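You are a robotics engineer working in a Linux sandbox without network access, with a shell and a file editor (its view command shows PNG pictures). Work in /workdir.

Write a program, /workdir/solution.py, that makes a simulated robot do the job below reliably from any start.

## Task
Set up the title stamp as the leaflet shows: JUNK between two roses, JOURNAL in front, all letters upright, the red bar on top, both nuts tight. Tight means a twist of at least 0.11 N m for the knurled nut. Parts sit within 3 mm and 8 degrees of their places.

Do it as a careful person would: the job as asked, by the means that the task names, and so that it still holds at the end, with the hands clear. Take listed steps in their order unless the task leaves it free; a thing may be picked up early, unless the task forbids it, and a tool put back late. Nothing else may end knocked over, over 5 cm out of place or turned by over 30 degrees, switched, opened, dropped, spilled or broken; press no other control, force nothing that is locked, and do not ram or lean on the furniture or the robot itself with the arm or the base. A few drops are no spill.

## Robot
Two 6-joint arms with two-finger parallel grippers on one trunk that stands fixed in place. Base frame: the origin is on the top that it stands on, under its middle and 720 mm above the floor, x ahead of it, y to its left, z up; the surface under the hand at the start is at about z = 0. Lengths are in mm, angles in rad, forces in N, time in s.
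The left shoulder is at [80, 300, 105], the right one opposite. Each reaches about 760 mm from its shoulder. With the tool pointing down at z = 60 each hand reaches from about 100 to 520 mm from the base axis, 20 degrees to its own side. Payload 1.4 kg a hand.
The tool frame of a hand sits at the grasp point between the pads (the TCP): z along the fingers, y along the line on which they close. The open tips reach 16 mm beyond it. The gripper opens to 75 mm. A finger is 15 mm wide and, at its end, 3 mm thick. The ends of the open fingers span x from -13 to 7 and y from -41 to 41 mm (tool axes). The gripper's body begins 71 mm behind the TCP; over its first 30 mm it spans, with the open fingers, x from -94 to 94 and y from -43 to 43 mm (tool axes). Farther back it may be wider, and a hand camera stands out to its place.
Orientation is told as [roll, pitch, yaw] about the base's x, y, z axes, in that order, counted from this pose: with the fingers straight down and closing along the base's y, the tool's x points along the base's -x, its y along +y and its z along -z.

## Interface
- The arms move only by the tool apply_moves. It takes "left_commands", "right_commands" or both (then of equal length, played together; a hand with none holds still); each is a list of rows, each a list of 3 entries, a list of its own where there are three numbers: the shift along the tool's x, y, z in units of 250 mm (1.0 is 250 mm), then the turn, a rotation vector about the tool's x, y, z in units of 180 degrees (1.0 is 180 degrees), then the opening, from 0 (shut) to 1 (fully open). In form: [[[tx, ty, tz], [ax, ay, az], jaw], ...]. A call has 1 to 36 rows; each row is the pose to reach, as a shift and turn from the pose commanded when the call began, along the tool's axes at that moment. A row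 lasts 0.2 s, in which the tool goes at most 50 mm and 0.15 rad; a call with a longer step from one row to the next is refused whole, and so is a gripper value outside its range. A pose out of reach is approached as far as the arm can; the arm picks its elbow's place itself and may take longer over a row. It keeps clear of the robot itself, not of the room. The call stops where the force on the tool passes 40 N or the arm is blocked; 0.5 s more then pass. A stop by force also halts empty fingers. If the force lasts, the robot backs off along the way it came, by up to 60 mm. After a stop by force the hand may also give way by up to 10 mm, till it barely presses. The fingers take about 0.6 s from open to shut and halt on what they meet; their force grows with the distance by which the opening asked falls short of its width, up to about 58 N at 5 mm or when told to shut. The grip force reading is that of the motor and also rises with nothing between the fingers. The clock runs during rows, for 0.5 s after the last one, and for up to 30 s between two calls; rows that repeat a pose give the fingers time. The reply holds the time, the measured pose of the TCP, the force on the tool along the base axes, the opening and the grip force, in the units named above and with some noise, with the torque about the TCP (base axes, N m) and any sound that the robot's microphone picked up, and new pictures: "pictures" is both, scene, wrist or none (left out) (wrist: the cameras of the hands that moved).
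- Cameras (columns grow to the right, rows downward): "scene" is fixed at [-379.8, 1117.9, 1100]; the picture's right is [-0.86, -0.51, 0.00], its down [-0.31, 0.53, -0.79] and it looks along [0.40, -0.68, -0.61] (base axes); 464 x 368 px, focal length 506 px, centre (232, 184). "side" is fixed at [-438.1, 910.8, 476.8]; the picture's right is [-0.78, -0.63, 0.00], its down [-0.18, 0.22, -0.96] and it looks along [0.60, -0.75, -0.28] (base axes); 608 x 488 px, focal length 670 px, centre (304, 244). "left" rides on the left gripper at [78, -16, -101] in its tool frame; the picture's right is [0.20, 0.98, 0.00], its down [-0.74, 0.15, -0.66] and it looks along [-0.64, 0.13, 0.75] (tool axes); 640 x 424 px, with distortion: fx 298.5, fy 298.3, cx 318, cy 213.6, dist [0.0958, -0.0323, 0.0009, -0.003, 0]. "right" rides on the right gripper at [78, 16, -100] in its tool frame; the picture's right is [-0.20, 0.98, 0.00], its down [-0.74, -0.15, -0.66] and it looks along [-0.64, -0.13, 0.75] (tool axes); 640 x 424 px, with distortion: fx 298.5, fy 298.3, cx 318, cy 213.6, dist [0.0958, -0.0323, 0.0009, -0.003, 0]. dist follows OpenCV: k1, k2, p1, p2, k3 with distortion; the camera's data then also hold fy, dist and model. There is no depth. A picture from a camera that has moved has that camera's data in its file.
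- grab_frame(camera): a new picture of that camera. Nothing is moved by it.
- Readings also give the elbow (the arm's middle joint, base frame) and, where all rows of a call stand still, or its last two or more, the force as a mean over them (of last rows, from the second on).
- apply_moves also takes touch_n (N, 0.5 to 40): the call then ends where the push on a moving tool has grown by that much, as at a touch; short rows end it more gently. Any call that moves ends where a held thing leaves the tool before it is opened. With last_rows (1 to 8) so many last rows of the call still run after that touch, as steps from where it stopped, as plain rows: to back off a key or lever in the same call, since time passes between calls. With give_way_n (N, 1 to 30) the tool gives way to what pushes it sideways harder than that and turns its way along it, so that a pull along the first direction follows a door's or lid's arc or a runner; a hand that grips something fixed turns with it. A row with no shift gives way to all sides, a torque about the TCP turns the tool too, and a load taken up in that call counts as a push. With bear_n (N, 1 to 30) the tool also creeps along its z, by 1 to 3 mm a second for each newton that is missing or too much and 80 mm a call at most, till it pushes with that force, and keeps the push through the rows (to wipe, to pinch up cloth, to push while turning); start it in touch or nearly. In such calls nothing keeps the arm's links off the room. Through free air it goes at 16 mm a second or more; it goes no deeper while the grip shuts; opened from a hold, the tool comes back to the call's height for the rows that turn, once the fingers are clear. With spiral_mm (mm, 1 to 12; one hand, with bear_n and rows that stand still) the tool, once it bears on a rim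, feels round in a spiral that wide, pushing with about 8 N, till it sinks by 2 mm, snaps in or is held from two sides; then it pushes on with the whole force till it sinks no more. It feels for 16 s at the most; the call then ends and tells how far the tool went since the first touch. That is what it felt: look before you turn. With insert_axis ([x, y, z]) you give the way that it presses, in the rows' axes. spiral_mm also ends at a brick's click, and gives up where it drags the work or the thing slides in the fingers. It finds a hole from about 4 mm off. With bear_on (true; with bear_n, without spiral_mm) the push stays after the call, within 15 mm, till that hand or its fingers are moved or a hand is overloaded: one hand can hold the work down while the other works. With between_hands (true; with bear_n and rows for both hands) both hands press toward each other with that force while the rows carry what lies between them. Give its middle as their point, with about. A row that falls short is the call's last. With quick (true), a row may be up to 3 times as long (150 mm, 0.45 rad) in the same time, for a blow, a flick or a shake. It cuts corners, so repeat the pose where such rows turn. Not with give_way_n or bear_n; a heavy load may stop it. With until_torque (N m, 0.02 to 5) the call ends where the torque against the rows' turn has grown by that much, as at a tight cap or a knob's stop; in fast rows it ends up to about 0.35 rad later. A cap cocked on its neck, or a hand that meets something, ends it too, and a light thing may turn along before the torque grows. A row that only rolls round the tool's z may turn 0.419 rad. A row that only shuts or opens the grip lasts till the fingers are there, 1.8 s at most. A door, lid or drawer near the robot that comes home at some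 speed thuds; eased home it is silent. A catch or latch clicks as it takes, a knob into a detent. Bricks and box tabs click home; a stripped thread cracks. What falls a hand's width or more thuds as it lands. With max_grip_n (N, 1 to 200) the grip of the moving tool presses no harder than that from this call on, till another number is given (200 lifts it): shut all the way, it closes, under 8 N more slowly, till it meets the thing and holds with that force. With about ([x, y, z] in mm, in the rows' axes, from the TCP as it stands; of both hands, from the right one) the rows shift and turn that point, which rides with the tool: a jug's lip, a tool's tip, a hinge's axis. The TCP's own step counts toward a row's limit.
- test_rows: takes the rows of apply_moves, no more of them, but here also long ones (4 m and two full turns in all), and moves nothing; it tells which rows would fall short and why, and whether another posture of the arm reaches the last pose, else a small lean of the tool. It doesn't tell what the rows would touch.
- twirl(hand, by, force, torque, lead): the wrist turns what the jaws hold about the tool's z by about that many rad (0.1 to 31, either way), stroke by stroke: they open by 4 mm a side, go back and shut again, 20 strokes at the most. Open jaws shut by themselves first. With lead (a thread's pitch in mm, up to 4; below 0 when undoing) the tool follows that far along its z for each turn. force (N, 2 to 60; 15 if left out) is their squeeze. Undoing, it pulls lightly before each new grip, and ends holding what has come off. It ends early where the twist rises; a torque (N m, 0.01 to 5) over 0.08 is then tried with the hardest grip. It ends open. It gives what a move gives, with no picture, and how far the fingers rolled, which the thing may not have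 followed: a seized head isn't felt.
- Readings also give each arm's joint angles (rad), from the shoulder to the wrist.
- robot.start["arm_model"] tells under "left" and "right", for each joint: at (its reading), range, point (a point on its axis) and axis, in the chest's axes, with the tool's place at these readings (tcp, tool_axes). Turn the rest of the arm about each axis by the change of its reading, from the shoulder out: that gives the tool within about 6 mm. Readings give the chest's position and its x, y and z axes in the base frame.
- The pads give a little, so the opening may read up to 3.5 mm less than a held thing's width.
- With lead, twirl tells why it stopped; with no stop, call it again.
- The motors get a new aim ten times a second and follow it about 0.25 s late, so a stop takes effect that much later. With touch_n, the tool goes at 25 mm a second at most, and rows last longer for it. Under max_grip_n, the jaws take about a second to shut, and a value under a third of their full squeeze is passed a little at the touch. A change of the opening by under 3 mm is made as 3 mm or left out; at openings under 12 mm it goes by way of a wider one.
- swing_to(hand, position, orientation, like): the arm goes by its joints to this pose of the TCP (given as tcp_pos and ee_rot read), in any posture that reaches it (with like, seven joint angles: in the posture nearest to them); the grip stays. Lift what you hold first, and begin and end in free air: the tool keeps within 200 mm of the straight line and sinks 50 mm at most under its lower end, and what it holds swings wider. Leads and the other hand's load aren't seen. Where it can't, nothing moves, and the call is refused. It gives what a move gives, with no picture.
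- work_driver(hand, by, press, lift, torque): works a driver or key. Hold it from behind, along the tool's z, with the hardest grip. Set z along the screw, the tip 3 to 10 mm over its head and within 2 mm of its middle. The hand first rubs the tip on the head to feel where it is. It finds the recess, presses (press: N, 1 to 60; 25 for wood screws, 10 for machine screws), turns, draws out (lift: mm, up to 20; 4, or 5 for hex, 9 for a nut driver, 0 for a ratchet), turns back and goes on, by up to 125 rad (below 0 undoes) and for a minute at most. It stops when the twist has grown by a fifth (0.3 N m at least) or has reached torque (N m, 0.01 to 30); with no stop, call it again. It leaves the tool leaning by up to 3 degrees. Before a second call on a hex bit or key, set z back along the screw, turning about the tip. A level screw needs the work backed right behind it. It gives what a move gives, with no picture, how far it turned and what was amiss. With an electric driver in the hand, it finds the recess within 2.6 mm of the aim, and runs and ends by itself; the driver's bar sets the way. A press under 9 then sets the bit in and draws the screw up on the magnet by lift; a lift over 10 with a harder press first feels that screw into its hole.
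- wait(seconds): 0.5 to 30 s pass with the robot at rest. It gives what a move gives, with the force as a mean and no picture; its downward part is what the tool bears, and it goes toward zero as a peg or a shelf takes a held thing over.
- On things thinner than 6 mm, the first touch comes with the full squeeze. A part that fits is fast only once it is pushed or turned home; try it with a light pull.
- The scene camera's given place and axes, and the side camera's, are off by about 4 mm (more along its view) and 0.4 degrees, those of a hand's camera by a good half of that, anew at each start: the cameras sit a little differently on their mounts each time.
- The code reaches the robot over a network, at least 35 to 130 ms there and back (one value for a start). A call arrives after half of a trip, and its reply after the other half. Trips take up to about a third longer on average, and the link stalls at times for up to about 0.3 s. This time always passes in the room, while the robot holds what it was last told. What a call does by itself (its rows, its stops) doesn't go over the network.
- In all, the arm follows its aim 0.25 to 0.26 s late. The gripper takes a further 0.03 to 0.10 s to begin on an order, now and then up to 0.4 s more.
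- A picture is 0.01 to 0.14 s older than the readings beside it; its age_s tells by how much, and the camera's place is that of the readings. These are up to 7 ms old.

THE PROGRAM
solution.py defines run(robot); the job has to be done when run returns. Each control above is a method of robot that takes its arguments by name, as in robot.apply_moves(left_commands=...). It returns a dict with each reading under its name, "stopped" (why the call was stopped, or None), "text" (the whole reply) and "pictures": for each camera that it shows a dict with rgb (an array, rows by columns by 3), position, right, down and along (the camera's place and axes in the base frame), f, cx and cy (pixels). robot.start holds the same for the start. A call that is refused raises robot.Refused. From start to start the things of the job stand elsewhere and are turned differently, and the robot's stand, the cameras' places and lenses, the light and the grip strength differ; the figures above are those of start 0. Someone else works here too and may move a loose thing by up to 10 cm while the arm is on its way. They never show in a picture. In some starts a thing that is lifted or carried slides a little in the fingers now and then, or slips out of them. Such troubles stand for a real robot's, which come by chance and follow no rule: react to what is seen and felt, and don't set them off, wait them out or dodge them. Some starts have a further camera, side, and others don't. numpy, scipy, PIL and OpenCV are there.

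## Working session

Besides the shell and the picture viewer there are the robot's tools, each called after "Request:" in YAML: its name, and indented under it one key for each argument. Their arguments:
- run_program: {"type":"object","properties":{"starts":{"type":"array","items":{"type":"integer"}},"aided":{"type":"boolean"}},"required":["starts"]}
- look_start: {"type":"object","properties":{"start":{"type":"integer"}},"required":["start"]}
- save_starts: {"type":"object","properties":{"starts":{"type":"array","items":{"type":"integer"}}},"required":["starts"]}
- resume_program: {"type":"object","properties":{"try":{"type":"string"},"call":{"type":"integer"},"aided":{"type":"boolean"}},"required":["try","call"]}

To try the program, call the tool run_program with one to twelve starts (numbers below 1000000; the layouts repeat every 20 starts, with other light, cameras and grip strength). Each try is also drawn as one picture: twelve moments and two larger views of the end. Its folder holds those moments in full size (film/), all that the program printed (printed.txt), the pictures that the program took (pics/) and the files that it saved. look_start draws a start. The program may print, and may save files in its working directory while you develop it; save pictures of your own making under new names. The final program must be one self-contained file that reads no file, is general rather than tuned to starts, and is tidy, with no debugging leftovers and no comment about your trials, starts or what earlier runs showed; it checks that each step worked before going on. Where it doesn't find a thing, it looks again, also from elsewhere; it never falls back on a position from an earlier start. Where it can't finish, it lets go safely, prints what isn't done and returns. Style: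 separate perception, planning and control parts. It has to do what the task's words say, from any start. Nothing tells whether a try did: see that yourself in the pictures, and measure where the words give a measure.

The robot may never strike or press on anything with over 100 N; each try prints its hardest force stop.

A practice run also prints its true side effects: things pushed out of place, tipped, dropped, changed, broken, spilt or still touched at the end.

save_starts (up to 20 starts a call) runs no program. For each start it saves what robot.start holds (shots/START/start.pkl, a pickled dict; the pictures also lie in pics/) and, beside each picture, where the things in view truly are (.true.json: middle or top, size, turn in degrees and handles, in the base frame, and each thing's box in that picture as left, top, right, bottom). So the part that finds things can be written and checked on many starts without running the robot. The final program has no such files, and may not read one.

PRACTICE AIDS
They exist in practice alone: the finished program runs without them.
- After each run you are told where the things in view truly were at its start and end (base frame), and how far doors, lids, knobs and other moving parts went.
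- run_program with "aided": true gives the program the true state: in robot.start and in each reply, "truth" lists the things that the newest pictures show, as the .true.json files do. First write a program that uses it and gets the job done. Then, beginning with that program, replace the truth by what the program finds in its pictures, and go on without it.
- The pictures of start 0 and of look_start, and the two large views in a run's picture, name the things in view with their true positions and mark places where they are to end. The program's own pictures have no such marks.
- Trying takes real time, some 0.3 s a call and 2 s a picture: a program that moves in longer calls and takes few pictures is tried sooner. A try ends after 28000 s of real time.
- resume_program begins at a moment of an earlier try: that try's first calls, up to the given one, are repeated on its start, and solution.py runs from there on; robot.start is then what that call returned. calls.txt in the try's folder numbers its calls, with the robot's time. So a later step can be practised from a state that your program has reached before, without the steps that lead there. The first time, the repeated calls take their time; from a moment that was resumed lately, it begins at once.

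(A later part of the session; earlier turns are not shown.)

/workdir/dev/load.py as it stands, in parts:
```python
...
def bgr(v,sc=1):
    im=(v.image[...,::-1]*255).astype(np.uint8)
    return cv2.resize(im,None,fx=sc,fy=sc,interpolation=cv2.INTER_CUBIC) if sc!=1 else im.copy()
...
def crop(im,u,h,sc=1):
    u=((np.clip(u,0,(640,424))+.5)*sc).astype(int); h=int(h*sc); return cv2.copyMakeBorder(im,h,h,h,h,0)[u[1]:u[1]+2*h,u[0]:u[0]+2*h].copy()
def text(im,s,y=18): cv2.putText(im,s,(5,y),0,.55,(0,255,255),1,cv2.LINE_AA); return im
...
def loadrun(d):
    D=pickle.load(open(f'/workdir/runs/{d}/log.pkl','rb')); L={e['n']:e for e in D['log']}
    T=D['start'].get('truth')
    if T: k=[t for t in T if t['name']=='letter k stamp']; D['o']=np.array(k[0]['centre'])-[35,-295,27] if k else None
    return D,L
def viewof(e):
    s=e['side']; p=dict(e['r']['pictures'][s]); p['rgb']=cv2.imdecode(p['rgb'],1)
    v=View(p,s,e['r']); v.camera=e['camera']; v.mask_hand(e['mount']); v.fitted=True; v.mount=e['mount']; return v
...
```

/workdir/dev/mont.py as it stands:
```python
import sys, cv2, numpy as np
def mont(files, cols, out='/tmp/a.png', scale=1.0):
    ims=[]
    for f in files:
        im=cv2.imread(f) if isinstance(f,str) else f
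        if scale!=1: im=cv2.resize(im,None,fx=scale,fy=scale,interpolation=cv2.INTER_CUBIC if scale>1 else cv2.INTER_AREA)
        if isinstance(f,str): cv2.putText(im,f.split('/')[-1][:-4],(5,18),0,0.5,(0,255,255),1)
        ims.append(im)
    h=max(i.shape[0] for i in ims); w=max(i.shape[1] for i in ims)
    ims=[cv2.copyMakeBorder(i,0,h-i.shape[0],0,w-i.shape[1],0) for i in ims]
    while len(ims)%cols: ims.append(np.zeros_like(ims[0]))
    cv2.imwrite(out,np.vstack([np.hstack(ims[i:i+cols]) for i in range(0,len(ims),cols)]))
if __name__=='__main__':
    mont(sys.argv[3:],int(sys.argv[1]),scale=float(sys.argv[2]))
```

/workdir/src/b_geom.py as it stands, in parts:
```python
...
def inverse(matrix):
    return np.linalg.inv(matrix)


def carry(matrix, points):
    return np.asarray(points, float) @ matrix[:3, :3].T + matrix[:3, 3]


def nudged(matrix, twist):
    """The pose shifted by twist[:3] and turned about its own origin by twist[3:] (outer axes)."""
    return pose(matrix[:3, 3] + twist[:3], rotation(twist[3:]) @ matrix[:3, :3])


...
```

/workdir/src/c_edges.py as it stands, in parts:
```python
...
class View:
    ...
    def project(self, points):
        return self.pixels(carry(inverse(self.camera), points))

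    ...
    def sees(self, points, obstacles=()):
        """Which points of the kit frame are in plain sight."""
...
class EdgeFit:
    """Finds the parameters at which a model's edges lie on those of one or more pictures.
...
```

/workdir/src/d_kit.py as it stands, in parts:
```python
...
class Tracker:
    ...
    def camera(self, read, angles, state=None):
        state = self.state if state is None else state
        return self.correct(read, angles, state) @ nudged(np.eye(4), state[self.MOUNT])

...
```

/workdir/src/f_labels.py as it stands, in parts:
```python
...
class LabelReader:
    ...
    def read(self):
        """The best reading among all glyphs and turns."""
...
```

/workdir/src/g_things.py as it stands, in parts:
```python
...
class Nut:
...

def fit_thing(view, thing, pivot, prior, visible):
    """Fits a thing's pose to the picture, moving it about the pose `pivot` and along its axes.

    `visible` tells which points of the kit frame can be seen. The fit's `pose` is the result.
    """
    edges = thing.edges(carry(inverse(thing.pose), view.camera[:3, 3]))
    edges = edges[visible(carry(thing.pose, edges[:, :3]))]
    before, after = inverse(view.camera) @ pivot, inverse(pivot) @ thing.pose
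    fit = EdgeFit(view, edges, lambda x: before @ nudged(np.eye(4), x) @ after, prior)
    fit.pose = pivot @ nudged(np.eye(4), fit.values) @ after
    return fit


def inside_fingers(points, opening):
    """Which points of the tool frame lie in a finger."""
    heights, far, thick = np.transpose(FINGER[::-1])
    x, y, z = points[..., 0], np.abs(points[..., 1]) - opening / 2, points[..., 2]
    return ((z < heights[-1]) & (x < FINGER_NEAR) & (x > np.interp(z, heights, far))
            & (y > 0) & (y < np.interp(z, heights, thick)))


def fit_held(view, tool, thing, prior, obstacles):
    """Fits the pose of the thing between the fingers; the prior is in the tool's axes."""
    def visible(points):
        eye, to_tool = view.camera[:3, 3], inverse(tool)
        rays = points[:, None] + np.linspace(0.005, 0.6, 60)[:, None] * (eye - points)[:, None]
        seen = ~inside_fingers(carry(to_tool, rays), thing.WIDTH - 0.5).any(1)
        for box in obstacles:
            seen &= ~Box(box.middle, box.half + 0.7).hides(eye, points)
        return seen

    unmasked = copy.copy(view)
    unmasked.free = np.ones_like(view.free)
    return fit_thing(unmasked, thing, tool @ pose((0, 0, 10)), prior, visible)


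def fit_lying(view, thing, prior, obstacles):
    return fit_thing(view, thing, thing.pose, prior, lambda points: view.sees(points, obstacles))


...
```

```bash
cd /workdir; cat src/p_arm.py src/q_skills.py src/z_run.py
```

```text
# ======================================================================================
# Control: one arm
# ======================================================================================

class Arm:
    """Moves one hand to true poses in the kit frame, and keeps track of it by its camera."""
    ROW_SHIFT, ROW_TURN, ROW_ROLL, ROWS = 42.0, 0.13, 0.41, 22
    MOST_LAG = np.array([5, 5, 5, 0.025, 0.025, 0.025])

    def __init__(self, robot, side, scene):
        self.robot, self.side, self.scene = robot, side, scene
        self.kinematics = Kinematics(robot.start, side)
        self.tracker, self.locked = Tracker(self.kinematics, np.eye(4)), False
        self.reply, self.opening = robot.start, FULL_OPENING
        self.command = self.reading()
        self.view = View(robot.start["pictures"][side], side, robot.start)
        self.nominal = self.mount = inverse(self.command) @ self.view.read
        self.tool, self.lag = self.command, np.zeros(6)
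        self.load, self.grip = None, None       # what the hand holds, and its pose in the tool frame

    def reading(self):
        axes = Rotation.from_euler("xyz", self.reply[self.side + "_ee_rot"]).as_matrix() @ TOOL_DOWN
        return pose(self.reply[self.side + "_tcp_pos"], axes)

    def width(self):
        return self.reply[self.side + "_width"]

    def base(self):
        """Where the arm stands, in the kit frame."""
        return carry(inverse(self.tracker.kit), self.kinematics.points[0])

    def bearing(self, point):
        return np.arctan2(*(np.asarray(point)[:2] - self.base()[:2])[::-1])

    def roll_of(self, tool):
        """How far the wrist is turned from its middle."""
        return wrapped(yaw_of(tool[:3, :3] @ TOOL_DOWN) - self.bearing(tool[:3, 3]))

    def margin(self, tool):
        return self.tracker.readings_for(tool @ self.mount, self.nominal)[1]

    def reaches(self, tool):
        return self.margin(tool) > 0.04

    def holds(self, thing):
        return -4 < self.width() - thing.WIDTH < 3

    def _command_for(self, tool):
        angles, _ = self.tracker.readings_for(tool @ self.mount, self.nominal)
        if angles is None:
            return self.command @ inverse(self.tool) @ tool
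        return self.kinematics.forward(angles)

    def between(self, start, goal, step):
        """Poses along the straight way; the hand turns the way round that its wrist allows."""
        def split(tool):
            upright = tool[:3, :3] @ TOOL_DOWN
            bearing = self.bearing(tool[:3, 3])
            yaw = bearing + wrapped(yaw_of(upright) - bearing)
            return np.r_[tool[:3, 3], yaw, turn_of(rotation((0, 0, -yaw)) @ upright)]

        first, change = split(start), split(goal) - split(start)
        count = int(max(np.linalg.norm(change[:3]) / step, np.linalg.norm(change[3:]) / self.ROW_TURN)) + 1
        stages = [first + change * i / count for i in range(1, count + 1)]
        return [pose(s[:3], rotation((0, 0, s[3])) @ rotation(s[4:]) @ TOOL_DOWN) for s in stages]

    def move(self, *waypoints, opening=None, look=False, fine=False, step=ROW_SHIFT, hold=1, **options):
        """Goes through the waypoints; returns why it was stopped, or None.

        A fine move counts from where the hand was last seen, which cancels the joints' lag.
        """
        if opening is not None:
            self.opening = opening
        lag = np.clip(twist_to(self._command_for(self.tool), self.command), -self.MOST_LAG, self.MOST_LAG) * fine
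        commands, start = [], self.tool
        for goal in waypoints:
            commands += [nudged(self._command_for(tool), lag) for tool in self.between(start, goal, step)]
            commands += commands[-1:] * hold
            start = goal
        commands = commands or [self.command] * hold
        while commands:
            rows = self._rows(commands)
            self.call("apply_moves", look and not commands, **{self.side + "_commands": rows}, **options)
            stopped = self.reply["stopped"]
            if stopped:
                if look and commands:
                    self.look()
                return stopped
        return None

    def roll(self, angle, step=ROW_ROLL, look=False, **options):
        """Turns the hand about its own axis, clockwise from above; returns why it was stopped, or None."""
        angles = np.linspace(0, angle, int(abs(angle) / step) + 2)[1:]
        rows = [[[0, 0, 0], [0, 0, float(part / np.pi)], float(self.opening / FULL_OPENING)] for part in angles]
        self.command = self.command @ turned((0, 0, angle))
        self.call("apply_moves", look, **{self.side + "_commands": rows}, **options)
        return self.reply["stopped"]

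    def _rows(self, commands):
        """Takes the first commands off the list, as the rows of one call."""
        origin, rows = inverse(self.command), []
        while commands and len(rows) < self.ROWS:
            twist = twist_to(self.command, commands[0])
            excess = max(np.linalg.norm(twist[:3]) / 48, np.linalg.norm(twist[3:]) / 0.145)
            self.command = commands.pop(0) if excess <= 1 else nudged(self.command, twist / excess)
            relative = origin @ self.command
            rows.append([(relative[:3, 3] / 250).tolist(), (turn_of(relative) / np.pi).tolist(),
                         float(self.opening / FULL_OPENING)])
            if np.linalg.norm(rows[-1][1]) > 0.9:
                break
        return rows

    def call(self, control, look=False, **arguments):
        """Runs one of the robot's controls and takes in its reply."""
        if control == "apply_moves":
            arguments["pictures"] = "wrist" if look else "none"
        self.reply = getattr(self.robot, control)(**arguments)
        if self.reply["stopped"] or "bear_n" in arguments:
            self.command = self.reading()
        if look:
            self._take_in(self.reply)
        else:
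            angles = np.array(self.reply[self.side + "_joint angles"])[self.kinematics.joints]
            self.tool = self.tracker.camera(self.reading() @ self.nominal, angles) @ inverse(self.mount)

    def look(self):
        self.move(look=True)

    def _take_in(self, reply):
        self.view = View(reply["pictures"][self.side], self.side, reply)
        self.view.mask_hand(self.mount)
        if self.locked:
            if self.load:
                angles = self.view.angles[self.kinematics.joints]
                self.load.pose = self.tracker.camera(self.view.read, angles) @ inverse(self.mount) @ self.grip
            locate(self.view, self.tracker, self.scene.holder, self.scene.boxes())
        self.tool = self.view.camera @ inverse(self.mount)
        if self.load:
            self.load.pose = self.tool @ self.grip

    def calibrate(self):
        """Finds the camera's true place on the hand from the last picture of the open fingers."""
        offset = measure_mount(self.view, self.nominal)
        self.view.mask_hand(self.mount)
        if offset is not None:
            self.mount = self.nominal @ nudged(np.eye(4), offset)
            self.tool = self.view.camera @ inverse(self.mount)
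        return offset is not None

    def lock(self):
        """Finds the kit in the last picture."""
        tracker = lock_on(self.view, self.kinematics)
        if tracker:
            self.tracker, self.locked = tracker, True
        else:
            self.view.camera = self.view.read
        self.tool = self.view.camera @ inverse(self.mount)
        return self.locked


# ======================================================================================
# Control: taking, seating and screwing
# ======================================================================================

class Setback(Exception):
    """A step went wrong in a way that looking again and starting it anew may mend."""


class Hands:
    """Both arms; one works while the other keeps out of its way."""
    FIRST_LOOKS = [(270, 110, -0.3), (270, 30, -0.3), (220, 110, -0.6), (330, 110, -0.3), (270, 200, -0.6)]

    def __init__(self, robot, scene):
        self.scene, self.busy = scene, None
        self.arms = [Arm(robot, side, scene) for side in SIDES]

    def find_bearings(self):
        """Has each arm measure its camera's mount and find the kit."""
        for arm in self.arms:
            sign = SIDES[arm.side]
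            calibrated = arm.calibrate()
            self.use(arm)
            for x, y, yaw in self.FIRST_LOOKS:
                arm.move(tool_pose(x, sign * y, 150, sign * yaw), opening=0 if calibrated else None, look=True)
                calibrated = calibrated or arm.calibrate()
                if calibrated and arm.lock():
                    break
            else:
                raise Setback(f"the {arm.side} hand's camera doesn't find the holder")

    def use(self, arm):
        busy, self.busy = self.busy, None
        if busy and busy is not arm:
            home = inverse(busy.tracker.kit) @ tool_pose(215, SIDES[busy.side] * 320, 140)
            busy.move(*plan_route(busy, home, self.scene.obstacles()))
        self.busy = arm

    def travel(self, arm, goal, opening=None):
        self.use(arm)
        if opening is not None:
            arm.opening = opening
        stopped = arm.move(*plan_route(arm, goal, self.scene.obstacles(but=arm.load)), look=True)
        self.check_hold(arm)
        if stopped:
            raise Setback(stopped)

    def look_at(self, point, **options):
        arm, tool = plan_look(self.arms, np.array(point, float), **options)
        self.travel(arm, tool, opening=0)
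        return arm.view

    def check_hold(self, arm):
        if arm.load and not arm.holds(arm.load):
            thing, arm.load = arm.load, None
            self.scene.forget(thing)
            raise Setback(f"the {thing} slipped out")

    def take(self, arm, thing, grasp):
        handling = HANDLING[type(thing)]

        def sight():
            if not self.scene.locate(thing, arm.view):
                self.scene.forget(thing)
                raise Setback(f"the {thing} isn't where it was")

        def approach(height, tolerance, **options):
            for _ in range(4):
                miss = twist_to(arm.tool, raised(thing.pose @ grasp, height))
                if (np.abs(miss) < (tolerance, tolerance, 2 * tolerance, 0.05, 0.05, 0.05)).all():
                    return
                arm.move(raised(thing.pose @ grasp, height), fine=True, look=True, **options)
                self.scene.locate(thing, arm.view)
            if np.abs(twist_to(arm.tool, raised(thing.pose @ grasp, height))[:3]).max() > 3 * tolerance:
                raise Setback(f"the hand can't get at the {thing}")

        self.travel(arm, raised(thing.pose @ grasp, 25), opening=thing.WIDTH + handling.room)
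        sight()
        approach(25, 3.5)
        approach(0, 1.1, touch_n=10)
        before = arm.tool
        arm.move(opening=0, look=True, max_grip_n=handling.grip)
        if not arm.holds(thing):
            raise Setback(f"the hand missed the {thing}")
        if arm.tool[2, 3] - before[2, 3] > 0.8:     # it may have lifted the thing by an unknown part of that
            arm.move(opening=thing.WIDTH + handling.slack)
            arm.move(opening=0, look=True, max_grip_n=handling.grip)
        for locate_first in (False, True):
            if locate_first:
                self.scene.locate(thing, arm.view)
            arm.grip = inverse(arm.tool) @ thing.pose
            arm.grip[1, 3] = 0
            thing.pose = arm.tool @ arm.grip
        arm.load = thing
        arm.move(raised(arm.tool, handling.lift), fine=True, step=15, look=True)
        self.check_hold(arm)

    def review(self, arm):
        """After a move with a load: where the load and the holder now are."""
        self.check_hold(arm)
        slid = find_slip(arm.view, arm.tool, arm.load, self.scene.obstacles(but=arm.load))
        if slid is not None:
            arm.load.pose, arm.grip = slid, inverse(arm.tool) @ slid
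        self.scene.locate_holder(arm.view)

    def seat(self, arm, seat, index):
        """Brings the load over the seat, lets it in and lets go."""
        thing, handling = arm.load, HANDLING[type(arm.load)]

        def tool_at(height):
            return raised(seat.goal(index), height) @ inverse(arm.grip)

        def offsets():
            return carry(thing.pose, handling.marks) - carry(seat.goal(index), handling.marks)

        def go(height, **options):
            stopped = arm.move(tool_at(height), fine=True, look=True, **options)
            self.review(arm)
            return stopped

        def align(height, tolerance, **options):
            for _ in range(7):
                if np.abs(offsets()[:, :2]).max() < tolerance and np.abs(offsets()[:, 2] - height).max() < 2.5:
                    return
                go(height, **options)

        def is_in():
            return offsets()[:, 2].max() < max(seat.depth - 3, 2.0)

        self.travel(arm, tool_at(seat.height()))
        self.review(arm)
        align(seat.height(), 2.5)
        for attempt in range(5):
            align(seat.depth + 3, seat.play, touch_n=8)
            go(-1, touch_n=8)
            if not is_in() and attempt % 2:
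                arm.move(hold=10, look=True, bear_n=4, spiral_mm=3)
                self.review(arm)
            if is_in():
                break
            if offsets()[:, 2].min() > seat.depth + 5 and attempt:
                raise Setback(f"something is in the way of the {thing}")
            go(seat.depth + 5, touch_n=8)
        else:
            raise Setback(f"the {thing} won't go into its place")
        for _ in range(2):
            if offsets()[:, 2].max() > 2.5:
                go(-1, touch_n=10)
        self.let_go(arm)

    def let_go(self, arm):
        thing, arm.load = arm.load, None
        arm.move(opening=thing.WIDTH + HANDLING[type(thing)].slack, hold=2)
        arm.move(raised(arm.tool, 28), fine=True, look=True, step=15)

    def stand_by(self):
        """After a setback: sets down what is held, and brings the hand up."""
        arm = self.busy
        if arm is None or not arm.locked:
            return
        if arm.load is None:
            arm.move(opening=min(max(arm.width() + 8, arm.opening), FULL_OPENING), hold=2)
            arm.move(eased(arm, raised(arm.tool, max(0, 100 - arm.tool[2, 3]))), look=True, step=20)
            return
        try:
            seat = plan_set_down(arm, GROUND + self.scene.obstacles(but=arm.load))
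            if seat:
                self.seat(arm, seat, 0)
        except Setback:
            pass
        if arm.load:
            self.let_go(arm)

    def transfer(self, plan):
        self.take(plan.arm, plan.thing, plan.grasp)
        self.seat(plan.arm, plan.seat, plan.index)
        plan.thing.pose = plan.seat.goal(plan.index)

    def tighten(self, nut, stud_y):
        """Runs a nut that sits on its stud down, stroke by stroke, and tightens it."""
        stroke, down = 3.1, BAR_SEATED_Z + NUT_HEIGHT
        arm = min(self.arms, key=lambda arm: np.linalg.norm(arm.base()[:2] - (0, stud_y)))
        opening = nut.WIDTH + HANDLING[Nut].slack

        def tool_at(height):
            x, y, _ = carry(self.scene.holder.pose, (0, stud_y, 0))
            return tool_pose(x, y, nut.pose[2, 3] + 8 + height, arm.bearing((x, y)) + stroke / 2)

        def measure():
            self.scene.locate_holder(arm.view)
            nut.pose[:2, 3] = carry(self.scene.holder.pose, (0, stud_y, 0))[:2]
            if not measure_nut(arm.view, nut):
                raise Setback("the nut isn't on its stud")

        def take_hold(force):
            for _ in range(4):
                measure()
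                if (np.abs(twist_to(arm.tool, tool_at(0))[:3]) < 1.2).all():
                    break
                arm.move(tool_at(0), fine=True, look=True, touch_n=10)
            arm.move(opening=0, max_grip_n=force)
            if not arm.holds(nut):
                raise Setback("the hand missed the nut")

        def turn_back():
            arm.move(opening=opening)
            arm.roll(arm.roll_of(arm.tool) - stroke / 2, look=True)

        self.travel(arm, tool_at(18), opening=opening)
        for count in range(24):
            take_hold(15)
            if count < 2:
                stopped = arm.roll(stroke, step=0.3, bear_n=3)
            else:
                stopped = arm.roll(stroke, until_torque=0.12)
            nut.pose[2, 3] = max(down, nut.pose[2, 3] - LEAD * stroke / (2 * np.pi))
            turn_back()
            if stopped and nut.pose[2, 3] < down + 1.5:
                take_hold(30)
                stopped = arm.roll(0.6, step=0.02, until_torque=0.22)
                turn_back()
                if stopped:
                    arm.move(raised(arm.tool, 28), fine=True, look=True)
                    return
        raise Setback("the nut doesn't get tight")


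# ======================================================================================
# The job
# ======================================================================================

class Job:
    SURVEY = [(-15, 225), (90, 130), (90, 0), (90, -130), (-15, -225)]
    SEARCH = list(itertools.product((-70, 20, 110), (-330, -220, -110, 0, 110, 220, 330)))
    TRIES = 5

    def __init__(self, robot):
        self.scene = Scene()
        self.hands = Hands(robot, self.scene)
        self.pockets = [Pocket(*pocket, self.scene.holder) for pocket in POCKETS]
        self.undone = []

    def search(self, wanted):
        """Looks round until wanted() gives some things, and returns them."""
        points = sorted(self.SEARCH, key=lambda point: np.linalg.norm(self.scene.lost_at - point))
        for point, turn in itertools.product(points, (0, 1)):
            if wanted():
                break
            self.scene.take_in(self.hands.look_at(point, turn=-turn * np.sign(point[1] + 1)))
        if not wanted():
            raise Lost("not found")
        return wanted()

    def in_pocket(self, pocket):
        return self.scene.near(Stamp, pocket.goal()[:3, 3], 5)

    def carry_to(self, things, seats):
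        for _ in range(3):
            plan = plan_next(self.hands.arms, self.scene, things, seats)
            if plan is None:
                raise Lost("no way")
            self.hands.transfer(plan)
            if plan.seat is seats[0]:
                return plan
            things = [plan.thing]

    def set_stamp(self, pocket):
        def wanted():
            seated = [self.in_pocket(other) for other in self.pockets]
            return [s for s in self.scene.all_of(Stamp) if s.glyph == pocket.glyph and s not in seated]

        if self.in_pocket(pocket):
            return
        later = self.pockets[self.pockets.index(pocket):]
        plan = self.carry_to(self.search(wanted), [p for p in later if p.glyph == pocket.glyph and not self.in_pocket(p)])
        if not self.scene.locate(plan.thing, plan.arm.view):
            self.scene.forget(plan.thing)
            raise Setback("not seen in its pocket")

    def set_bar(self):
        seat = Seat(pose((0, 0, BAR_SEATED_Z)), 2, STUD_Z - SHOULDER_Z, 0.5, self.scene.holder)
        self.carry_to(self.search(lambda: self.scene.all_of(Bar)), [seat])

    def set_nut(self, y):
        seat = Seat(pose((0, y, STUD_Z - PILOT + NUT_HEIGHT)), 12, PILOT, 0.4, self.scene.holder)
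        if not self.scene.near(Nut, (0, y), 4):
            nuts = self.search(lambda: [nut for nut in self.scene.all_of(Nut) if nut.pose[2, 3] < BAR_SEATED_Z])
            self.carry_to([min(nuts, key=lambda nut: abs(nut.pose[1, 3] - y))], [seat])
        self.hands.tighten(self.scene.near(Nut, (0, y), 4), y)

    def persist(self, name, step, *arguments):
        for _ in range(self.TRIES):
            try:
                return step(*arguments)
            except Lost as lost:
                reason = lost
                break
            except Setback as setback:
                reason = setback
                self.hands.stand_by()
        self.undone.append(f"{name} ({reason})")

    def do(self):
        self.hands.find_bearings()
        for point in self.SURVEY[::-1]:
            self.scene.take_in(self.hands.look_at(point))
        for pocket in self.pockets:
            self.persist(pocket.glyph, self.set_stamp, pocket)
            if self.undone:
                print("not done:", self.undone)
                return
        self.persist("bar", self.set_bar)
        for y in (STUD_Y, -STUD_Y):
            self.persist("nut", self.set_nut, y)
        self.hands.use(None)
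        print("not done:", self.undone)


class Lost(Setback):
    pass


def run(robot):
    Job(robot).do()
```

```bash
cd /workdir; cat dev/build.sh dev/dbg.py dev/load.py dev/sum.py dev/show.sh; ls exp dev; ls; nproc
```

```text
#!/bin/bash
# usage: build.sh [final] [extra file]
cd /workdir
if [ "$1" = final ]; then cat src/[a-z]_*.py > solution.py; else cat src/[a-y]_*.py ${1:-src/z_run.py} dev/dbg.py > solution.py; fi
python3 -c "import ast;ast.parse(open('solution.py').read())" && wc -l solution.py


# ---- development only ----
import pickle as _pickle, traceback as _tb, time as _time
LOG = []
_F = open("dbg.txt", "w") if __name__ != "__main__" else None
np.set_printoptions(suppress=True, linewidth=200, precision=1)
def dbg(*a):
    print(*a, file=_F, flush=True)
def _fmt(t): return np.r_[t[:3], np.degrees(t[3:])]
_O = [None]; _T0 = _time.time()
class _Spy:
    def __init__(s, robot):
        s.robot = robot; s.start = robot.start; s.Refused = robot.Refused; s.old = []
        if 'REPLAY' in globals():
            D = _pickle.load(open(f'/workdir/runs/{REPLAY[0]}/log.pkl', 'rb')); s.start = D['start']; s.old = D['log'][:REPLAY[1]]
        T = [t for t in s.start.get('truth', []) if 'stamp' in t['name']]
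        if T:
            c = np.array([t['centre'] for t in T]); k = [t for t in T if t['name'] == 'letter k stamp']
            _O[0] = np.array(k[0]['centre']) - [35, -295, 27] if k else None
    def __getattr__(s, name):
        def f(**kw):
            if len(LOG) < len(s.old):
                r = dict(s.old[len(LOG)]['r']); r['pictures'] = {k: {**p, 'rgb': cv2.imdecode(p['rgb'], 1)} for k, p in r['pictures'].items()}
            else:
                r = getattr(s.robot, name)(**kw)
            e = dict(n=len(LOG) + 1, name=name, kw=kw, r={k: v for k, v in r.items() if k != 'pictures'})
            e['r']['pictures'] = {k: {**p, 'rgb': cv2.imencode('.png', p['rgb'])[1]} for k, p in r.get('pictures', {}).items()}
            LOG.append(e)
            return r
        return f
def _truth_of(thing, r):
    T = r.get('truth')
    if not T or _O[0] is None: return ''
    key = {'rose stamp': 'rose'}.get(str(thing), 'letter ' + thing.glyph.lower() if isinstance(thing, Stamp) else str(thing))
    c = thing.boxes()[0].middle[:3, 3] if not isinstance(thing, Bar) else carry(thing.pose, (0, 0, 12))
    T = sorted((t for t in T if key in t['name']), key=lambda t: np.linalg.norm(t['centre'] - _O[0] - c))
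    return f"TRUE d={T[0]['centre'] - _O[0] - c} tilt {T[0]['tilt']} vs {np.degrees(tilt_of(thing.pose)):.0f}" if T else 'TRUE -'
_call = Arm.call
def _logged_call(self, control, look=False, **kw):
    _call(self, control, look, **kw)
    e = LOG[-1]; r = self.reply; s = self.side
    e.update(side=s, tool=self.tool, command=self.command, camera=self.view.camera if look else None, mount=self.mount, grip=self.grip, holder=self.scene.holder.pose,
             load=str(self.load) if self.load else None, things=[copy.deepcopy(t.__dict__) | {'cls': type(t).__name__, 'held': t is self.load} for t in self.scene.things])
    up = self.tool[:3, :3] @ TOOL_DOWN; yaw = yaw_of(up)
    extra = {k: v for k, v in r.items() if not k.startswith(('left_', 'right_', 'chest', 'stopped')) and 'joints allow' not in k and k not in ('text', 'time', 'pictures', 'truth')}
    opts = ''.join(' ' + k[:5] for k in ('touch_n', 'bear_n', 'spiral_mm', 'until_torque') if k in kw)
    dbg(f"#{e['n']} t={r['time']:.0f} {s[0]}{opts} {'PIC' if look else ''}{'' if not look or self.view.fitted else '(nofit)'} {self.tool[:3,3]} y={np.degrees(yaw):.0f} {np.degrees(turn_of(rotation((0,0,-yaw))@up))[:2]} "
        f"F={r[s+'_wrist_force']} w={r[s+'_width']} {(r['stopped'] or '')[:90]} {extra or ''} {'REACH' if 'reach' in r['text'] else ''}"
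        + (f" m={carry(self.load.pose, HANDLING[type(self.load)].marks).ravel()} {_truth_of(self.load, r)}" if self.load and look else ''))
Arm.call = _logged_call
_init = Setback.__init__
def _setback(self, *a):
    _init(self, *a); dbg('SETBACK', *a)
Setback.__init__ = _setback
_transfer = Hands.transfer
def _logged_transfer(self, p):
    dbg(f'== {p.thing} {p.arm.side} {p.thing.pose[:3, 3]} -> {p.seat.goal(p.index)[:3, 3]} lean {np.degrees(tilt_of(p.grasp)):.0f} cost {p.cost:.1f} holder {_fmt(twist_to(np.eye(4), self.scene.holder.pose))[[0, 1, 5]]} wall {_time.time() - _T0:.0f}')
    _transfer(self, p)
Hands.transfer = _logged_transfer
_run = run
def run(robot):
    robot = _Spy(robot)
    try:
        _run(robot)
    except Exception:
        dbg(_tb.format_exc()); print(_tb.format_exc()[-300:])
    finally:
        dbg(f'END wall {_time.time() - _T0:.0f} cpu {_time.process_time():.0f}')
        _pickle.dump(dict(start=robot.start, log=LOG), open('log.pkl', 'wb'))
import glob, pickle, sys, time
sys.path.insert(0,'/workdir/dev')
from mont import mont
for f in sorted(glob.glob('/workdir/src/[a-y]_*.py')): exec(compile(open(f).read(),f,'exec'))
np.set_printoptions(suppress=True, linewidth=170, precision=2)
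def nominal(side):
    g=SIDES[side]
    return pose((78.33,-16.35*g,-100.95 if g>0 else -99.95),Rotation.from_matrix(np.array([[.203*g,.9792,0],[-.7388,.153*g,-.6563],[-.6427,.1333*g,.7545]]).T).as_matrix())
def bgr(v,sc=1):
    im=(v.image[...,::-1]*255).astype(np.uint8)
    return cv2.resize(im,None,fx=sc,fy=sc,interpolation=cv2.INTER_CUBIC) if sc!=1 else im.copy()
def dots(im,uv,col=(0,0,255),sc=1,r=1):
    for u in uv:
        if np.abs(u).max()<2000: cv2.circle(im,tuple(np.round(((u+.5)*sc-.5)*16).astype(int)),int(16*r),col,-1,cv2.LINE_AA,4)
    return im
def drawfit(fit,sc=1,im=None,k=0):
    v,ed,link=fit.sights[k]; i0=sum(len(x[1]) for x in fit.sights[:k])
    if im is None: im=bgr(v,sc)
    uv=v.pixels(carry(link@fit.place(fit.values),ed[:,:3]))
    if fit.count: m=fit.met[i0:i0+len(ed)]; dots(im,uv[m],(0,255,0),sc); dots(im,uv[~m],(0,0,255),sc)
    return im
def crop(im,u,h,sc=1):
    u=((np.clip(u,0,(640,424))+.5)*sc).astype(int); h=int(h*sc); return cv2.copyMakeBorder(im,h,h,h,h,0)[u[1]:u[1]+2*h,u[0]:u[0]+2*h].copy()
def text(im,s,y=18): cv2.putText(im,s,(5,y),0,.55,(0,255,255),1,cv2.LINE_AA); return im
S5=(0,2,3,5,6,8,9,12,13,14,16,18)
def log5(s):
    L=pickle.load(open(f'/workdir/runs/005_start{s}/log.pkl','rb'))
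    T=L[0]['r']['truth']; o=np.array([T[0]['centre'][0]-35,T[0]['centre'][1]-295,0]); V=[]
    for e in L[1:]:
        for k,p in e['r']['pictures'].items():
            v=View(p,k,e['r']); v.tag=e['tag']; v.truth=e['r']['truth']; v.mask_hand(nominal(k)); V.append(v)
    return L[0]['r'],o,V
def posed5(s):
    P=pickle.load(open('/tmp/poses5.pkl','rb')); st,o,V=log5(s)
    for side in SIDES:
        W=[v for v in V if v.side==side]; W=W[1:]+W[:1]
        for v,e in zip(W,P[s,side]): v.camera=e[3]
    return st,o,V
def tname(t): return '*' if 'rose' in t['name'] else t['name'].split()[1].upper()
def loadrun(d):
    D=pickle.load(open(f'/workdir/runs/{d}/log.pkl','rb')); L={e['n']:e for e in D['log']}
    T=D['start'].get('truth')
    if T: k=[t for t in T if t['name']=='letter k stamp']; D['o']=np.array(k[0]['centre'])-[35,-295,27] if k else None
    return D,L
def viewof(e):
    s=e['side']; p=dict(e['r']['pictures'][s]); p['rgb']=cv2.imdecode(p['rgb'],1)
    v=View(p,s,e['r']); v.camera=e['camera']; v.mask_hand(e['mount']); v.fitted=True; v.mount=e['mount']; return v
def scatter(x,y,title,xr=None,yr=None,W=560,H=300,col=None):
    x=np.array(x);y=np.array(y); xr=xr or (x.min()-1e-6,x.max()+1e-6); yr=yr or (y.min()-1e-6,y.max()+1e-6)
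    im=np.full((H,W,3),255,np.uint8); px=lambda a:int((a-xr[0])/(xr[1]-xr[0])*(W-20)+10); py=lambda b:int(H-10-(b-yr[0])/(yr[1]-yr[0])*(H-20))
    cv2.line(im,(px(0),0),(px(0),H),(190,190,190)); cv2.line(im,(0,py(0)),(W,py(0)),(190,190,190)); cv2.rectangle(im,(0,0),(W-1,H-1),(0,0,0))
    for i,(a,b) in enumerate(zip(x,y)): cv2.circle(im,(px(a),py(b)),2,(200,0,0) if col is None else col[i],-1)
    cv2.putText(im,f'{title} x[{xr[0]:.2f},{xr[1]:.2f}] y[{yr[0]:.2f},{yr[1]:.2f}]',(5,15),0,.45,(0,0,200),1,cv2.LINE_AA); return im
def things_of(e):
    out=[]
    for t in e['things']:
        c=globals()[t['cls']]; o=c.__new__(c); o.__dict__.update(t); out.append(o)
    return out
def truth_near(e,o,thing):
    key={'rose stamp':'rose'}.get(str(thing),'letter '+thing.glyph.lower() if isinstance(thing,Stamp) else str(thing))
    c=thing.boxes()[0].middle[:3,3] if not isinstance(thing,Bar) else carry(thing.pose,(0,0,12))
    T=sorted((t for t in e['r'].get('truth') or [] if key in t['name']),key=lambda t:np.linalg.norm(t['centre']-o-c))
    return (T[0],T[0]['centre']-o-c) if T else (None,None)
# compact summary of runs: setbacks, outside moves, slips
exec(open('/workdir/dev/load.py').read())
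import re
def short(n): return n.replace('letter ','').replace(' stamp','').replace('knurled ','').replace('pressure ','')
np.set_printoptions(precision=1)
for d in sys.argv[1:]:
    D,L=loadrun(d); lines=open(f'/workdir/runs/{d}/dbg.txt').read().split('\n'); print('==',d,lines[-2]); out=[]; n=0
    for l in lines:
        if l.startswith('#'): n=int(l.split()[0][1:])
        if l.startswith(('SETBACK','NOTE','Traceback')): out.append((n,l[:110]))
    o=D.get('o')
    if o is not None:
        P=[[t['name'],np.array(t['centre'],float)-o,0] for t in D['start']['truth']]; prev=None
        for n,e in L.items():
            T=e['r'].get('truth') or []
            if e.get('camera') is None: continue
            for name in set(t['name'] for t in T):
                cs=[(np.array(t['centre'],float)-o,t) for t in T if t['name']==name]; ps=[p for p in P if p[0]==name]
                if not ps or len(cs)>len(ps): continue
                order=min(itertools.permutations(ps,len(cs)),key=lambda q:sum(np.linalg.norm(p[1]-c[0])**.5 for p,c in zip(q,cs)))
                for p,(c,t) in zip(order,cs):
                    if np.linalg.norm(c-p[1])>4:
                        near=min(np.linalg.norm(L[m]['tool'][:3,3]-p[1]) for m in range(max(1,p[2]),n+1) if 'tool' in L[m])
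                        if near>40: out.append((n,f'MOVED {short(name)} {p[1]} -> {c} tilt {t["tilt"]} (hand {near:.0f} off)'))
                    p[1],p[2]=c,n
            h=[t for t in things_of(e) if t.held]
            if h:
                t,dd=truth_near(e,o,h[0])
                if t is None: continue
                g=inverse(e['tool']); c=carry(g,t['centre']-o); rel=t['tilt']-np.degrees(tilt_of(h[0].pose))
                if prev is not None and prev[0]==e['load'] and np.linalg.norm(c-prev[1])>2.2: out.append((n,f'SLID {h[0]} by(tool) {c-prev[1]} tilt {t["tilt"]} z{e["tool"][2,3]:.0f} w{e["r"][e["side"]+"_width"]}'))
                prev=(e['load'],c)
            else: prev=None
    last=None;k=0
    for n,l in sorted(out):
        if l[:22]!=last and k<14: print('  #%d %s'%(n,l)); k+=1
        last=l[:22]
#!/bin/bash
# show.sh run from to
awk -v a="$2" -v b="$3" '/^#/{n=substr($1,2)+0} n>=a && n<=b' /workdir/runs/$1/dbg.txt | sed -E 's/stopped in row ([0-9]+)[^=]*(m=|$)/STOP\1 \2/; s/  +/ /g; s/\[ /[/g; s/ t=[0-9]+//; s/TRUE //; s/touch/T/; s/PIC/P/; s/ \]/]/g; s/, /,/g' | cut -c1-${4:-175}
dev:
ba.py
build.sh
cam.py
dbg.py
kin.py
lib0.py
lib1.py
load.py
mont.py
show.sh
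sum.py

exp:
drop.py
flip.py
self.py
dev
exp
pics
runs
shots
solution.py
src
start0
2
```

View /tmp/a.png

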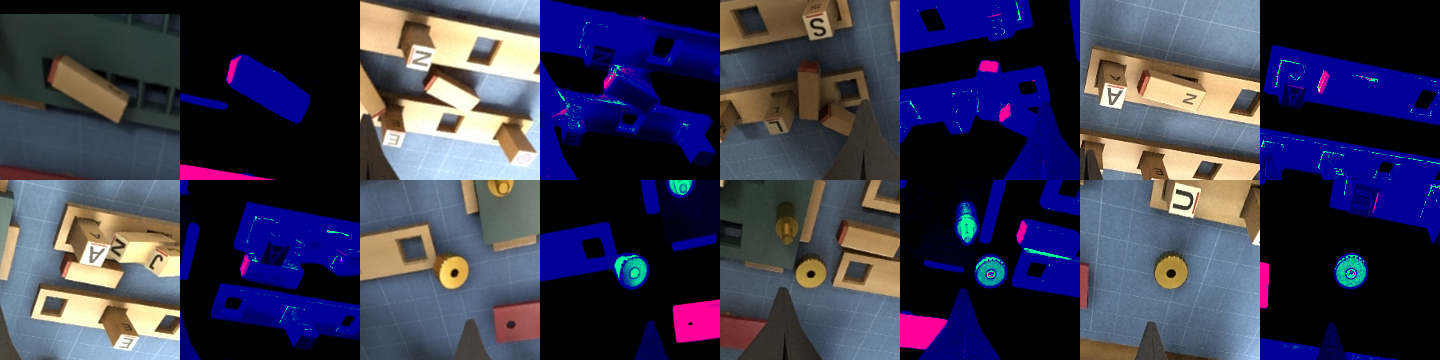

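```bash
cd /workdir; cat /tmp/b3.py; cat exp/drop.py; ls /tmp/*.py | tr '\n' ' '; ls runs | tr '\n' ' '
```

```text
exec(open('/workdir/dev/load.py').read())
cases=pickle.load(open('/tmp/drops.pkl','rb')); ims=[]
for i in (0,10,26,38,58,14,25,69):
    c=cases[i]; v=viewof(c['E'][0]); l=np.log(v.image+0.03); u=l[...,0]-l[...,1]; w=l[...,1]-l[...,2]
    red=np.clip((u-0.5*w-0.2)/0.3,0,1); brass=np.clip((w-0.55)/0.3,0,1); warm=np.clip((u+w+0.1)/0.4,0,1)
    cue=(np.dstack([warm*0.6,brass,red])*255).astype(np.uint8); p=v.project(c['c'])
    ims+= [crop(bgr(v),p,90),crop(cue,p,90)]
mont(ims,8)
exec(open('/workdir/src/z_run.py').read())
def run(robot):
    rng = np.random.default_rng(int(abs(robot.start['left_tcp_pos'][0] * 1000 + robot.start['right_tcp_pos'][2] * 37)))
    job = Job(robot); H = job.hands; scene = job.scene
    H.find_bearings()
    for point in job.SURVEY[::-1]:
        scene.take_in(H.look_at(point))
    def drop(plan):
        arm, thing = plan.arm, plan.thing
        H.take(arm, thing, plan.grasp)
        goal = raised(plan.seat.goal(plan.index), plan.seat.height()) @ inverse(arm.grip)
        route = plan_route(arm, goal, scene.obstacles(but=thing))
        if len(route) > 1 and np.linalg.norm(route[0][:2, 3] - arm.tool[:2, 3]) < 3: arm.move(route[0]); route = route[1:]
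        way = arm.between(arm.tool, route[0], rng.choice([12, 25, 42])); k = int(rng.uniform(0, 1) ** 1.3 * len(way))
        if k > 8: arm.move(way[k - 6]); way = way[k - 5:]; k = 5
        cmds = [arm._command_for(t) for t in way[:k + 3]]
        cmds += cmds[-1:] * 3
        rows = arm._rows(cmds)
        for r in rows[k:]: r[2] = (thing.WIDTH + rng.choice([3, 8])) / 75
        arm.opening = thing.WIDTH + 8
        arm.load = None; scene.forget(thing)
        arm.call('apply_moves', True, **{arm.side + '_commands': rows})
        p = way[min(k + 1, len(way) - 1)][:2, 3]
        dbg('DROP', thing, p)
        for turn in (0, 1.0, -1.0):
            H.look_at(p, height=120, turn=turn); LOG[-1]['drop'] = (str(thing), p)
    steps = [(Stamp, p) for p in job.pockets] + [(Bar, None), (Nut, STUD_Y), (Nut, -STUD_Y)]
    for kind, what in steps:
        try:
            if kind is Stamp:
                seated = [job.in_pocket(o) for o in job.pockets]
                things = [s for s in scene.all_of(Stamp) if s.glyph == what.glyph and s not in seated]; seat = what
            elif kind is Bar:
                things = scene.all_of(Bar); seat = Seat(pose((0, 0, BAR_SEATED_Z)), 2, STUD_Z - SHOULDER_Z, 0.5, scene.holder)
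            else:
                things = sorted(scene.all_of(Nut), key=lambda n: abs(n.pose[1, 3] - what))[:1]
                seat = Seat(pose((0, what, STUD_Z - PILOT + NUT_HEIGHT)), 12, PILOT, 0.4, scene.holder)
            plan = plan_next(H.arms, scene, things[:1], [seat])
            if plan is None: continue
            if kind is not Stamp or rng.uniform() < 0.55: drop(plan)
            else: H.transfer(plan)
        except Setback:
            H.stand_by()
/tmp/a1.py /tmp/a2.py /tmp/a3.py /tmp/a4.py /tmp/a5.py /tmp/a6.py /tmp/a7.py /tmp/a8.py /tmp/a9.py /tmp/b1.py /tmp/b2.py /tmp/b3.py /tmp/bundle.py /tmp/exp1.py /tmp/exp2.py /tmp/exp3.py /tmp/exp4.py /tmp/exp4head.py /tmp/exp5.py /tmp/exp6.py /tmp/t.py /tmp/t1.py /tmp/t10.py /tmp/t11.py /tmp/t12.py /tmp/t13.py /tmp/t14.py /tmp/t15.py /tmp/t16.py /tmp/t17.py /tmp/t18.py /tmp/t19.py /tmp/t2.py /tmp/t20.py /tmp/t21.py /tmp/t22.py /tmp/t23.py /tmp/t24.py /tmp/t25.py /tmp/t26.py /tmp/t26b.py /tmp/t27.py /tmp/t28.py /tmp/t29.py /tmp/t3.py /tmp/t4.py /tmp/t5.py /tmp/t6.py /tmp/t7.py /tmp/t8.py /tmp/t9.py 002_start1 003_start1 004_start1 005_start0 005_start12 005_start13 005_start14 005_start16 005_start18 005_start2 005_start3 005_start5 005_start6 005_start8 005_start9 006_start0 007_start0 007_start22 008_start0 009_start0 010_start0 011_start0 012_start0 013_start0 013_start1 013_start2 013_start3 013_start4 013_start6 014_start10 014_start11 014_start12 014_start13 014_start14 014_start15 014_start16 014_start17 014_start5 014_start7 014_start8 014_start9 015_start12 016_start0 016_start1 016_start18 016_start19 016_start2 016_start3 016_start4 016_start6 017_start3 
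```

```bash
cd /workdir; python3 - <<'E'
import re
p='src/g_things.py'; s=open(p).read()
old=s[s.index('def fit_thing('):s.index('def inside_fingers')]
new='''def fit_thing(views, thing, pivot, prior, visible):
    """Fits a thing's pose to the pictures, moving it about the pose `pivot` and along its axes.

    visible(view, points) tells which points of the kit frame can be seen. The fit's `pose` is the result.
    """
    sights, arm = [], inverse(pivot) @ thing.pose
    for view in views:
        edges = thing.edges(carry(inverse(thing.pose), view.camera[:3, 3]))
        sights.append((view, edges[visible(view, carry(thing.pose, edges[:, :3]))], inverse(view.camera) @ pivot))
    fit = EdgeFit(sights, lambda x: nudged(np.eye(4), x) @ arm, prior)
    fit.pose = pivot @ fit.place(fit.values)
    return fit


'''
s=s.replace(old,new)
s=s.replace("    def visible(points):\n        eye, to_tool","    def visible(_, points):\n        eye, to_tool")
s=s.replace("fit_thing(unmasked, thing,","fit_thing([unmasked], thing,")
s=s.replace("return fit_thing(view, thing, thing.pose, prior, lambda points: view.sees(points, obstacles))","return fit_thing([view], thing, thing.pose, prior, lambda _, points: view.sees(points, obstacles))")
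open(p,'w').write(s)
E
python3 dev/sum.py 013_start{0,1,2,3,4,6} 014_start{5,7,8,9,10,11,12,13,14,15,16,17} | cut -c1-130 | head -90
```

```text
== 013_start0 END wall 937 cpu 71
  #109 SETBACK not seen in its pocket
  #144 SETBACK not found
  #158 SETBACK the stamp O isn't where it was
  #182 SETBACK the stamp U isn't where it was
  #232 SETBACK the stamp A isn't where it was
== 013_start1 END wall 1136 cpu 71
  #124 SETBACK not found
  #143 SETBACK the stamp O isn't where it was
  #167 SETBACK the stamp U isn't where it was
  #219 SETBACK the stamp A isn't where it was
  #269 SETBACK the knurled nut isn't where it was
== 013_start2 END wall 1480 cpu 110
  #20 SETBACK not seen in its pocket
  #37 SLID rose stamp by(tool) [-2.2 -0.2 -3.3] tilt 4 z91 w13.3
  #75 SETBACK the rose stamp won't go into its place
  #96 SETBACK the stamp J isn't where it was
  #115 SETBACK not seen in its pocket
  #172 SETBACK the stamp U isn't where it was
  #193 SETBACK not seen in its pocket
  #210 SLID stamp N by(tool) [-1.3 -0.8 -3.4] tilt 2 z91 w13.3
  #241 SETBACK not seen in its pocket
  #272 SETBACK not found
  #286 SETBACK the rose stamp isn't where it was
  #316 SETBACK the stamp O isn't where it was
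  #357 SETBACK the stamp R isn't where it was
  #397 SETBACK not found
== 013_start3 END wall 924 cpu 51
  #51 SETBACK the stamp N isn't where it was
  #86 SETBACK the rose stamp isn't where it was
  #118 SETBACK the stamp O isn't where it was
  #174 SETBACK the stamp N isn't where it was
== 013_start4 END wall 895 cpu 45
  #22 SETBACK the stamp J isn't where it was
  #114 SETBACK the stamp O isn't where it was
  #142 SETBACK the stamp U isn't where it was
  #196 SETBACK the stamp A isn't where it was
== 013_start6 END wall 774 cpu 41
  #29 SETBACK the stamp J isn't where it was
  #254 SETBACK the nut isn't on its stud
== 014_start5 END wall 938 cpu 37
  #295 MOVED nut [ 121. -167.   12.] -> [  97. -219.   12.] tilt 0 (hand 45 off)
  #295 SETBACK the knurled nut isn't where it was
== 014_start7 END wall 1107 cpu 42
  #167 SETBACK the stamp O won't go into its place
== 014_start8 END wall 351 cpu 39
  #159 SETBACK not found
== 014_start9 END wall 1607 cpu 50
  #63 SLID stamp N by(tool) [-0.4  0.7  2.4] tilt 0 z105 w13.2
  #257 SETBACK the knurled nut won't go into its place
  #267 SLID knurled nut by(tool) [ 0.9 -0.2  9.3] tilt 5 z91 w21.4
  #314 SETBACK the knurled nut won't go into its place
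  #324 SLID knurled nut by(tool) [-0.5 -0.  -2.4] tilt 0 z26 w21.4
  #342 SETBACK the knurled nut won't go into its place
  #471 SETBACK the nut doesn't get tight
  #490 SETBACK the nut isn't on its stud
  #510 SETBACK the knurled nut isn't where it was
== 014_start10 END wall 1290 cpu 47
  #71 SLID stamp N by(tool) [0.3 0.2 2.5] tilt 0 z102 w12.9
  #169 SETBACK the stamp O won't go into its place
  #435 SETBACK the nut doesn't get tight
  #454 MOVED bar [-2.  2. 74.] -> [ 1.  0. 66.] tilt 2 (hand 67 off)
  #495 SLID knurled nut by(tool) [-0.1  0.   4.3] tilt 0 z94 w21.3
== 014_start11 END wall 1175 cpu 55
  #184 SETBACK the stamp O won't go into its place
== 014_start12 END wall 142 cpu 14
  #41 SETBACK the hand can't get at the stamp U
== 014_start13 END wall 431 cpu 27
  #53 SETBACK the stamp N slipped out
  #174 SETBACK the hand missed the stamp N
== 014_start14 END wall 275 cpu 20
  #58 SETBACK the stamp N slipped out
  #58 SLID stamp N by(tool) [19.3 23.3 59.3] tilt 0 z122 w0.0
  #108 SETBACK the hand can't get at the stamp J
== 014_start15 END wall 821 cpu 54
  #244 SETBACK the knurled nut slipped out
  #244 SLID knurled nut by(tool) [-14.3  34.1  60.7] tilt 161 z90 w0.0
  #332 SETBACK the knurled nut isn't where it was
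  #386 SETBACK not found
== 014_start16 END wall 1018 cpu 44
== 014_start17 END wall 997 cpu 38
  #131 SETBACK the stamp O won't go into its place
```

```bash
cd /workdir; dev/show.sh 014_start9 222 245 170; cat > /tmp/c1.py <<'E'
exec(open('/workdir/dev/load.py').read())
ims=[]
for run in ('014_start9','014_start5','014_start16','014_start17'):
    D,L=loadrun(run); k=0
    for n,e in L.items():
        if e.get('load')=='knurled nut' and e.get('camera') is not None and abs(abs(e['tool'][1,3])-82)<8 and abs(e['tool'][0,3])<8 and k<4:
            v=viewof(e); p=v.project(np.array([0,82*np.sign(e['tool'][1,3]),62.])); ims.append(text(crop(bgr(v,3),p,55,3),f"{run[4:]} #{n} z{e['tool'][2,3]:.0f}")); k+=1
mont(ims,4)
E
python3 /tmp/c1.py
```

```text
#222 l T P [-2.5 82.2 84.7] y=-60 [0.1 0.2] F=[1.7,-2.8,0.0] w=22.2 m=[-2.4 82.2 67.] d=[0.4 -0.1 0.5] tilt 0 vs 0
#223 l T P [-2.6 82.5 82.2] y=-60 [0.1 0.] F=[-0.1,2.3,-1.0] w=21.7 STOP2 m=[-2.5 82.3 64.4] d=[0.5 -0.3 0.1] tilt 1 vs 0
#224 l T P [-1.5 81.4 85.8] y=-60 [0.2 -0.2] F=[-0.8,1.7,-0.5] w=21.7 m=[-1.3 81.2 68.1] d=[0.3 -0.2 0.4] tilt 1 vs 0
#225 l T P [-1.5 81.6 86.8] y=-60 [0.1 0.] F=[-2.6,2.2,-0.1] w=21.7 m=[-1.4 81.5 69.] d=[0.4 0.5 0.5] tilt 1 vs 0
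#226 l T P [-1.7 81.8 85.5] y=-60 [-0.1 0.3] F=[-1.1,-0.5,0.1] w=21.7 m=[-1.7 81.7 67.7] d=[0.7 0.3 -0.2] tilt 1 vs 0
#227 l T P [-2.2 83.5 82.2] y=-60 [-0.2 0.3] F=[-1.8,2.4,-1.1] w=21.7 STOP2 m=[-2.2 83.4 64.5] d=[0.1 -0.4 -0.] tilt 1 vs 0
#228 l bear_ spira P [-2.2 83.6 81.9] y=-60 [0.2 0.4] F=[2.1,-1.1,6.3] w=21.7 {'the left tool went since the first T': [-0.1,0.2,0.0]} m=[-2.1 83.6 64.2] d=[0.2 0.4 0.3] 
#229 l T P [-2.4 81.3 83.7] y=-60 [-0.1 -0.] F=[0.1,0.7,-1.9] w=21.7 m=[-2.3 81.1 66.] d=[0.3 -0.2 0.5] tilt 0 vs 0
#230 l T P [-2.3 81. 85.5] y=-59 [-0.3 -0.1] F=[-1.2,1.0,-0.8] w=21.7 m=[-2.2 80.8 67.8] d=[0.2 0.1 0.7] tilt 0 vs 0
#231 l T P [-2.9 81.8 86.] y=-60 [-0.3 0.2] F=[0.7,-1.2,0.5] w=21.7 m=[-2.9 81.7 68.3] d=[-0.1 0.3 0.2] tilt 0 vs 0
#232 l T P [-2.8 81.9 86.] y=-60 [-0.3 0.2] F=[-0.2,0.4,-0.3] w=21.7 m=[-2.8 81.7 68.3] d=[-0.2 0.3 0.2] tilt 0 vs 0
#233 l T P [-2.6 83.5 83.9] y=-60 [-0.2 0.4] F=[1.6,-0.8,-0.3] w=21.7 m=[-2.6 83.4 66.2] d=[0.6 -0.4 0.3] tilt 1 vs 0
#234 l T P [-0.8 82. 85.2] y=-60 [0. 0.] F=[-1.4,1.7,-1.2] w=21.7 m=[-0.8 81.9 67.5] d=[-0.2 0.1 0.] tilt 1 vs 0
#235 l T P [-1.5 82.6 84.6] y=-60 [-0.1 0.2] F=[0.1,-1.0,0.2] w=21.7 m=[-1.5 82.5 66.8] d=[0.4 -0.5 0.7] tilt 1 vs 0
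#236 l T P [-1.6 82.5 84.6] y=-60 [-0. 0.2] F=[-0.2,-0.9,-0.7] w=21.7 m=[-1.5 82.4 66.8] d=[0.5 -0.4 0.7] tilt 1 vs 0
#237 l T P [-2. 82.1 82.1] y=-60 [0. 0.] F=[-1.1,3.0,-0.7] w=21.7 STOP2 m=[-1.9 82. 64.4] d=[-0. 0. 0.1] tilt 1 vs 0
#238 l T P [-0.6 80.3 85.9] y=-60 [0.1 -0.3] F=[0.8,-1.0,0.0] w=21.7 m=[-0.5 80.1 68.1] d=[0.5 -0.1 0.4] tilt 0 vs 0
#239 l T P [-2.8 82.3 84.3] y=-60 [-0.1 0.3] F=[0.9,-2.0,0.4] w=21.7 m=[-2.7 82.2 66.5] d=[-0.3 -0.2 -0.] tilt 1 vs 0
#240 l T P [-2.6 82.1 85.2] y=-60 [-0.1 0.3] F=[1.0,-0.7,-0.4] w=21.7 m=[-2.6 82. 67.5] d=[0.6 -0. 0.] tilt 1 vs 0
#241 l T P [-2.6 82.1 85.2] y=-60 [-0.1 0.3] F=[1.4,-1.6,-1.3] w=21.7 m=[-2.6 82. 67.5] d=[0.6 -0. -0.] tilt 1 vs 0
#242 l T P [-2.6 82.5 84.7] y=-60 [-0.1 0.1] F=[0.7,-1.4,-1.2] w=21.7 m=[-2.6 82.4 66.9] d=[0.6 -0.4 0.6] tilt 1 vs 0
#243 l T P [-1.6 81.2 86.7] y=-60 [-0. -0.2] F=[-1.3,1.6,-0.9] w=21.7 m=[-1.5 81. 69.] d=[0.5 -0.1 0.5] tilt 0 vs 0
#244 l T P [-2.7 82.6 85.2] y=-60 [-0.1 0.2] F=[1.1,-1.4,0.4] w=21.7 m=[-2.6 82.5 67.5] d=[0.6 -0.5 0.] tilt 1 vs 0
#245 l T P [-2.1 82.3 85.5] y=-60 [-0.1 0.1] F=[0.8,-1.6,-0.1] w=21.7 m=[-2.1 82.2 67.7] d=[0.1 -0.2 0.8] tilt 0 vs 0
```

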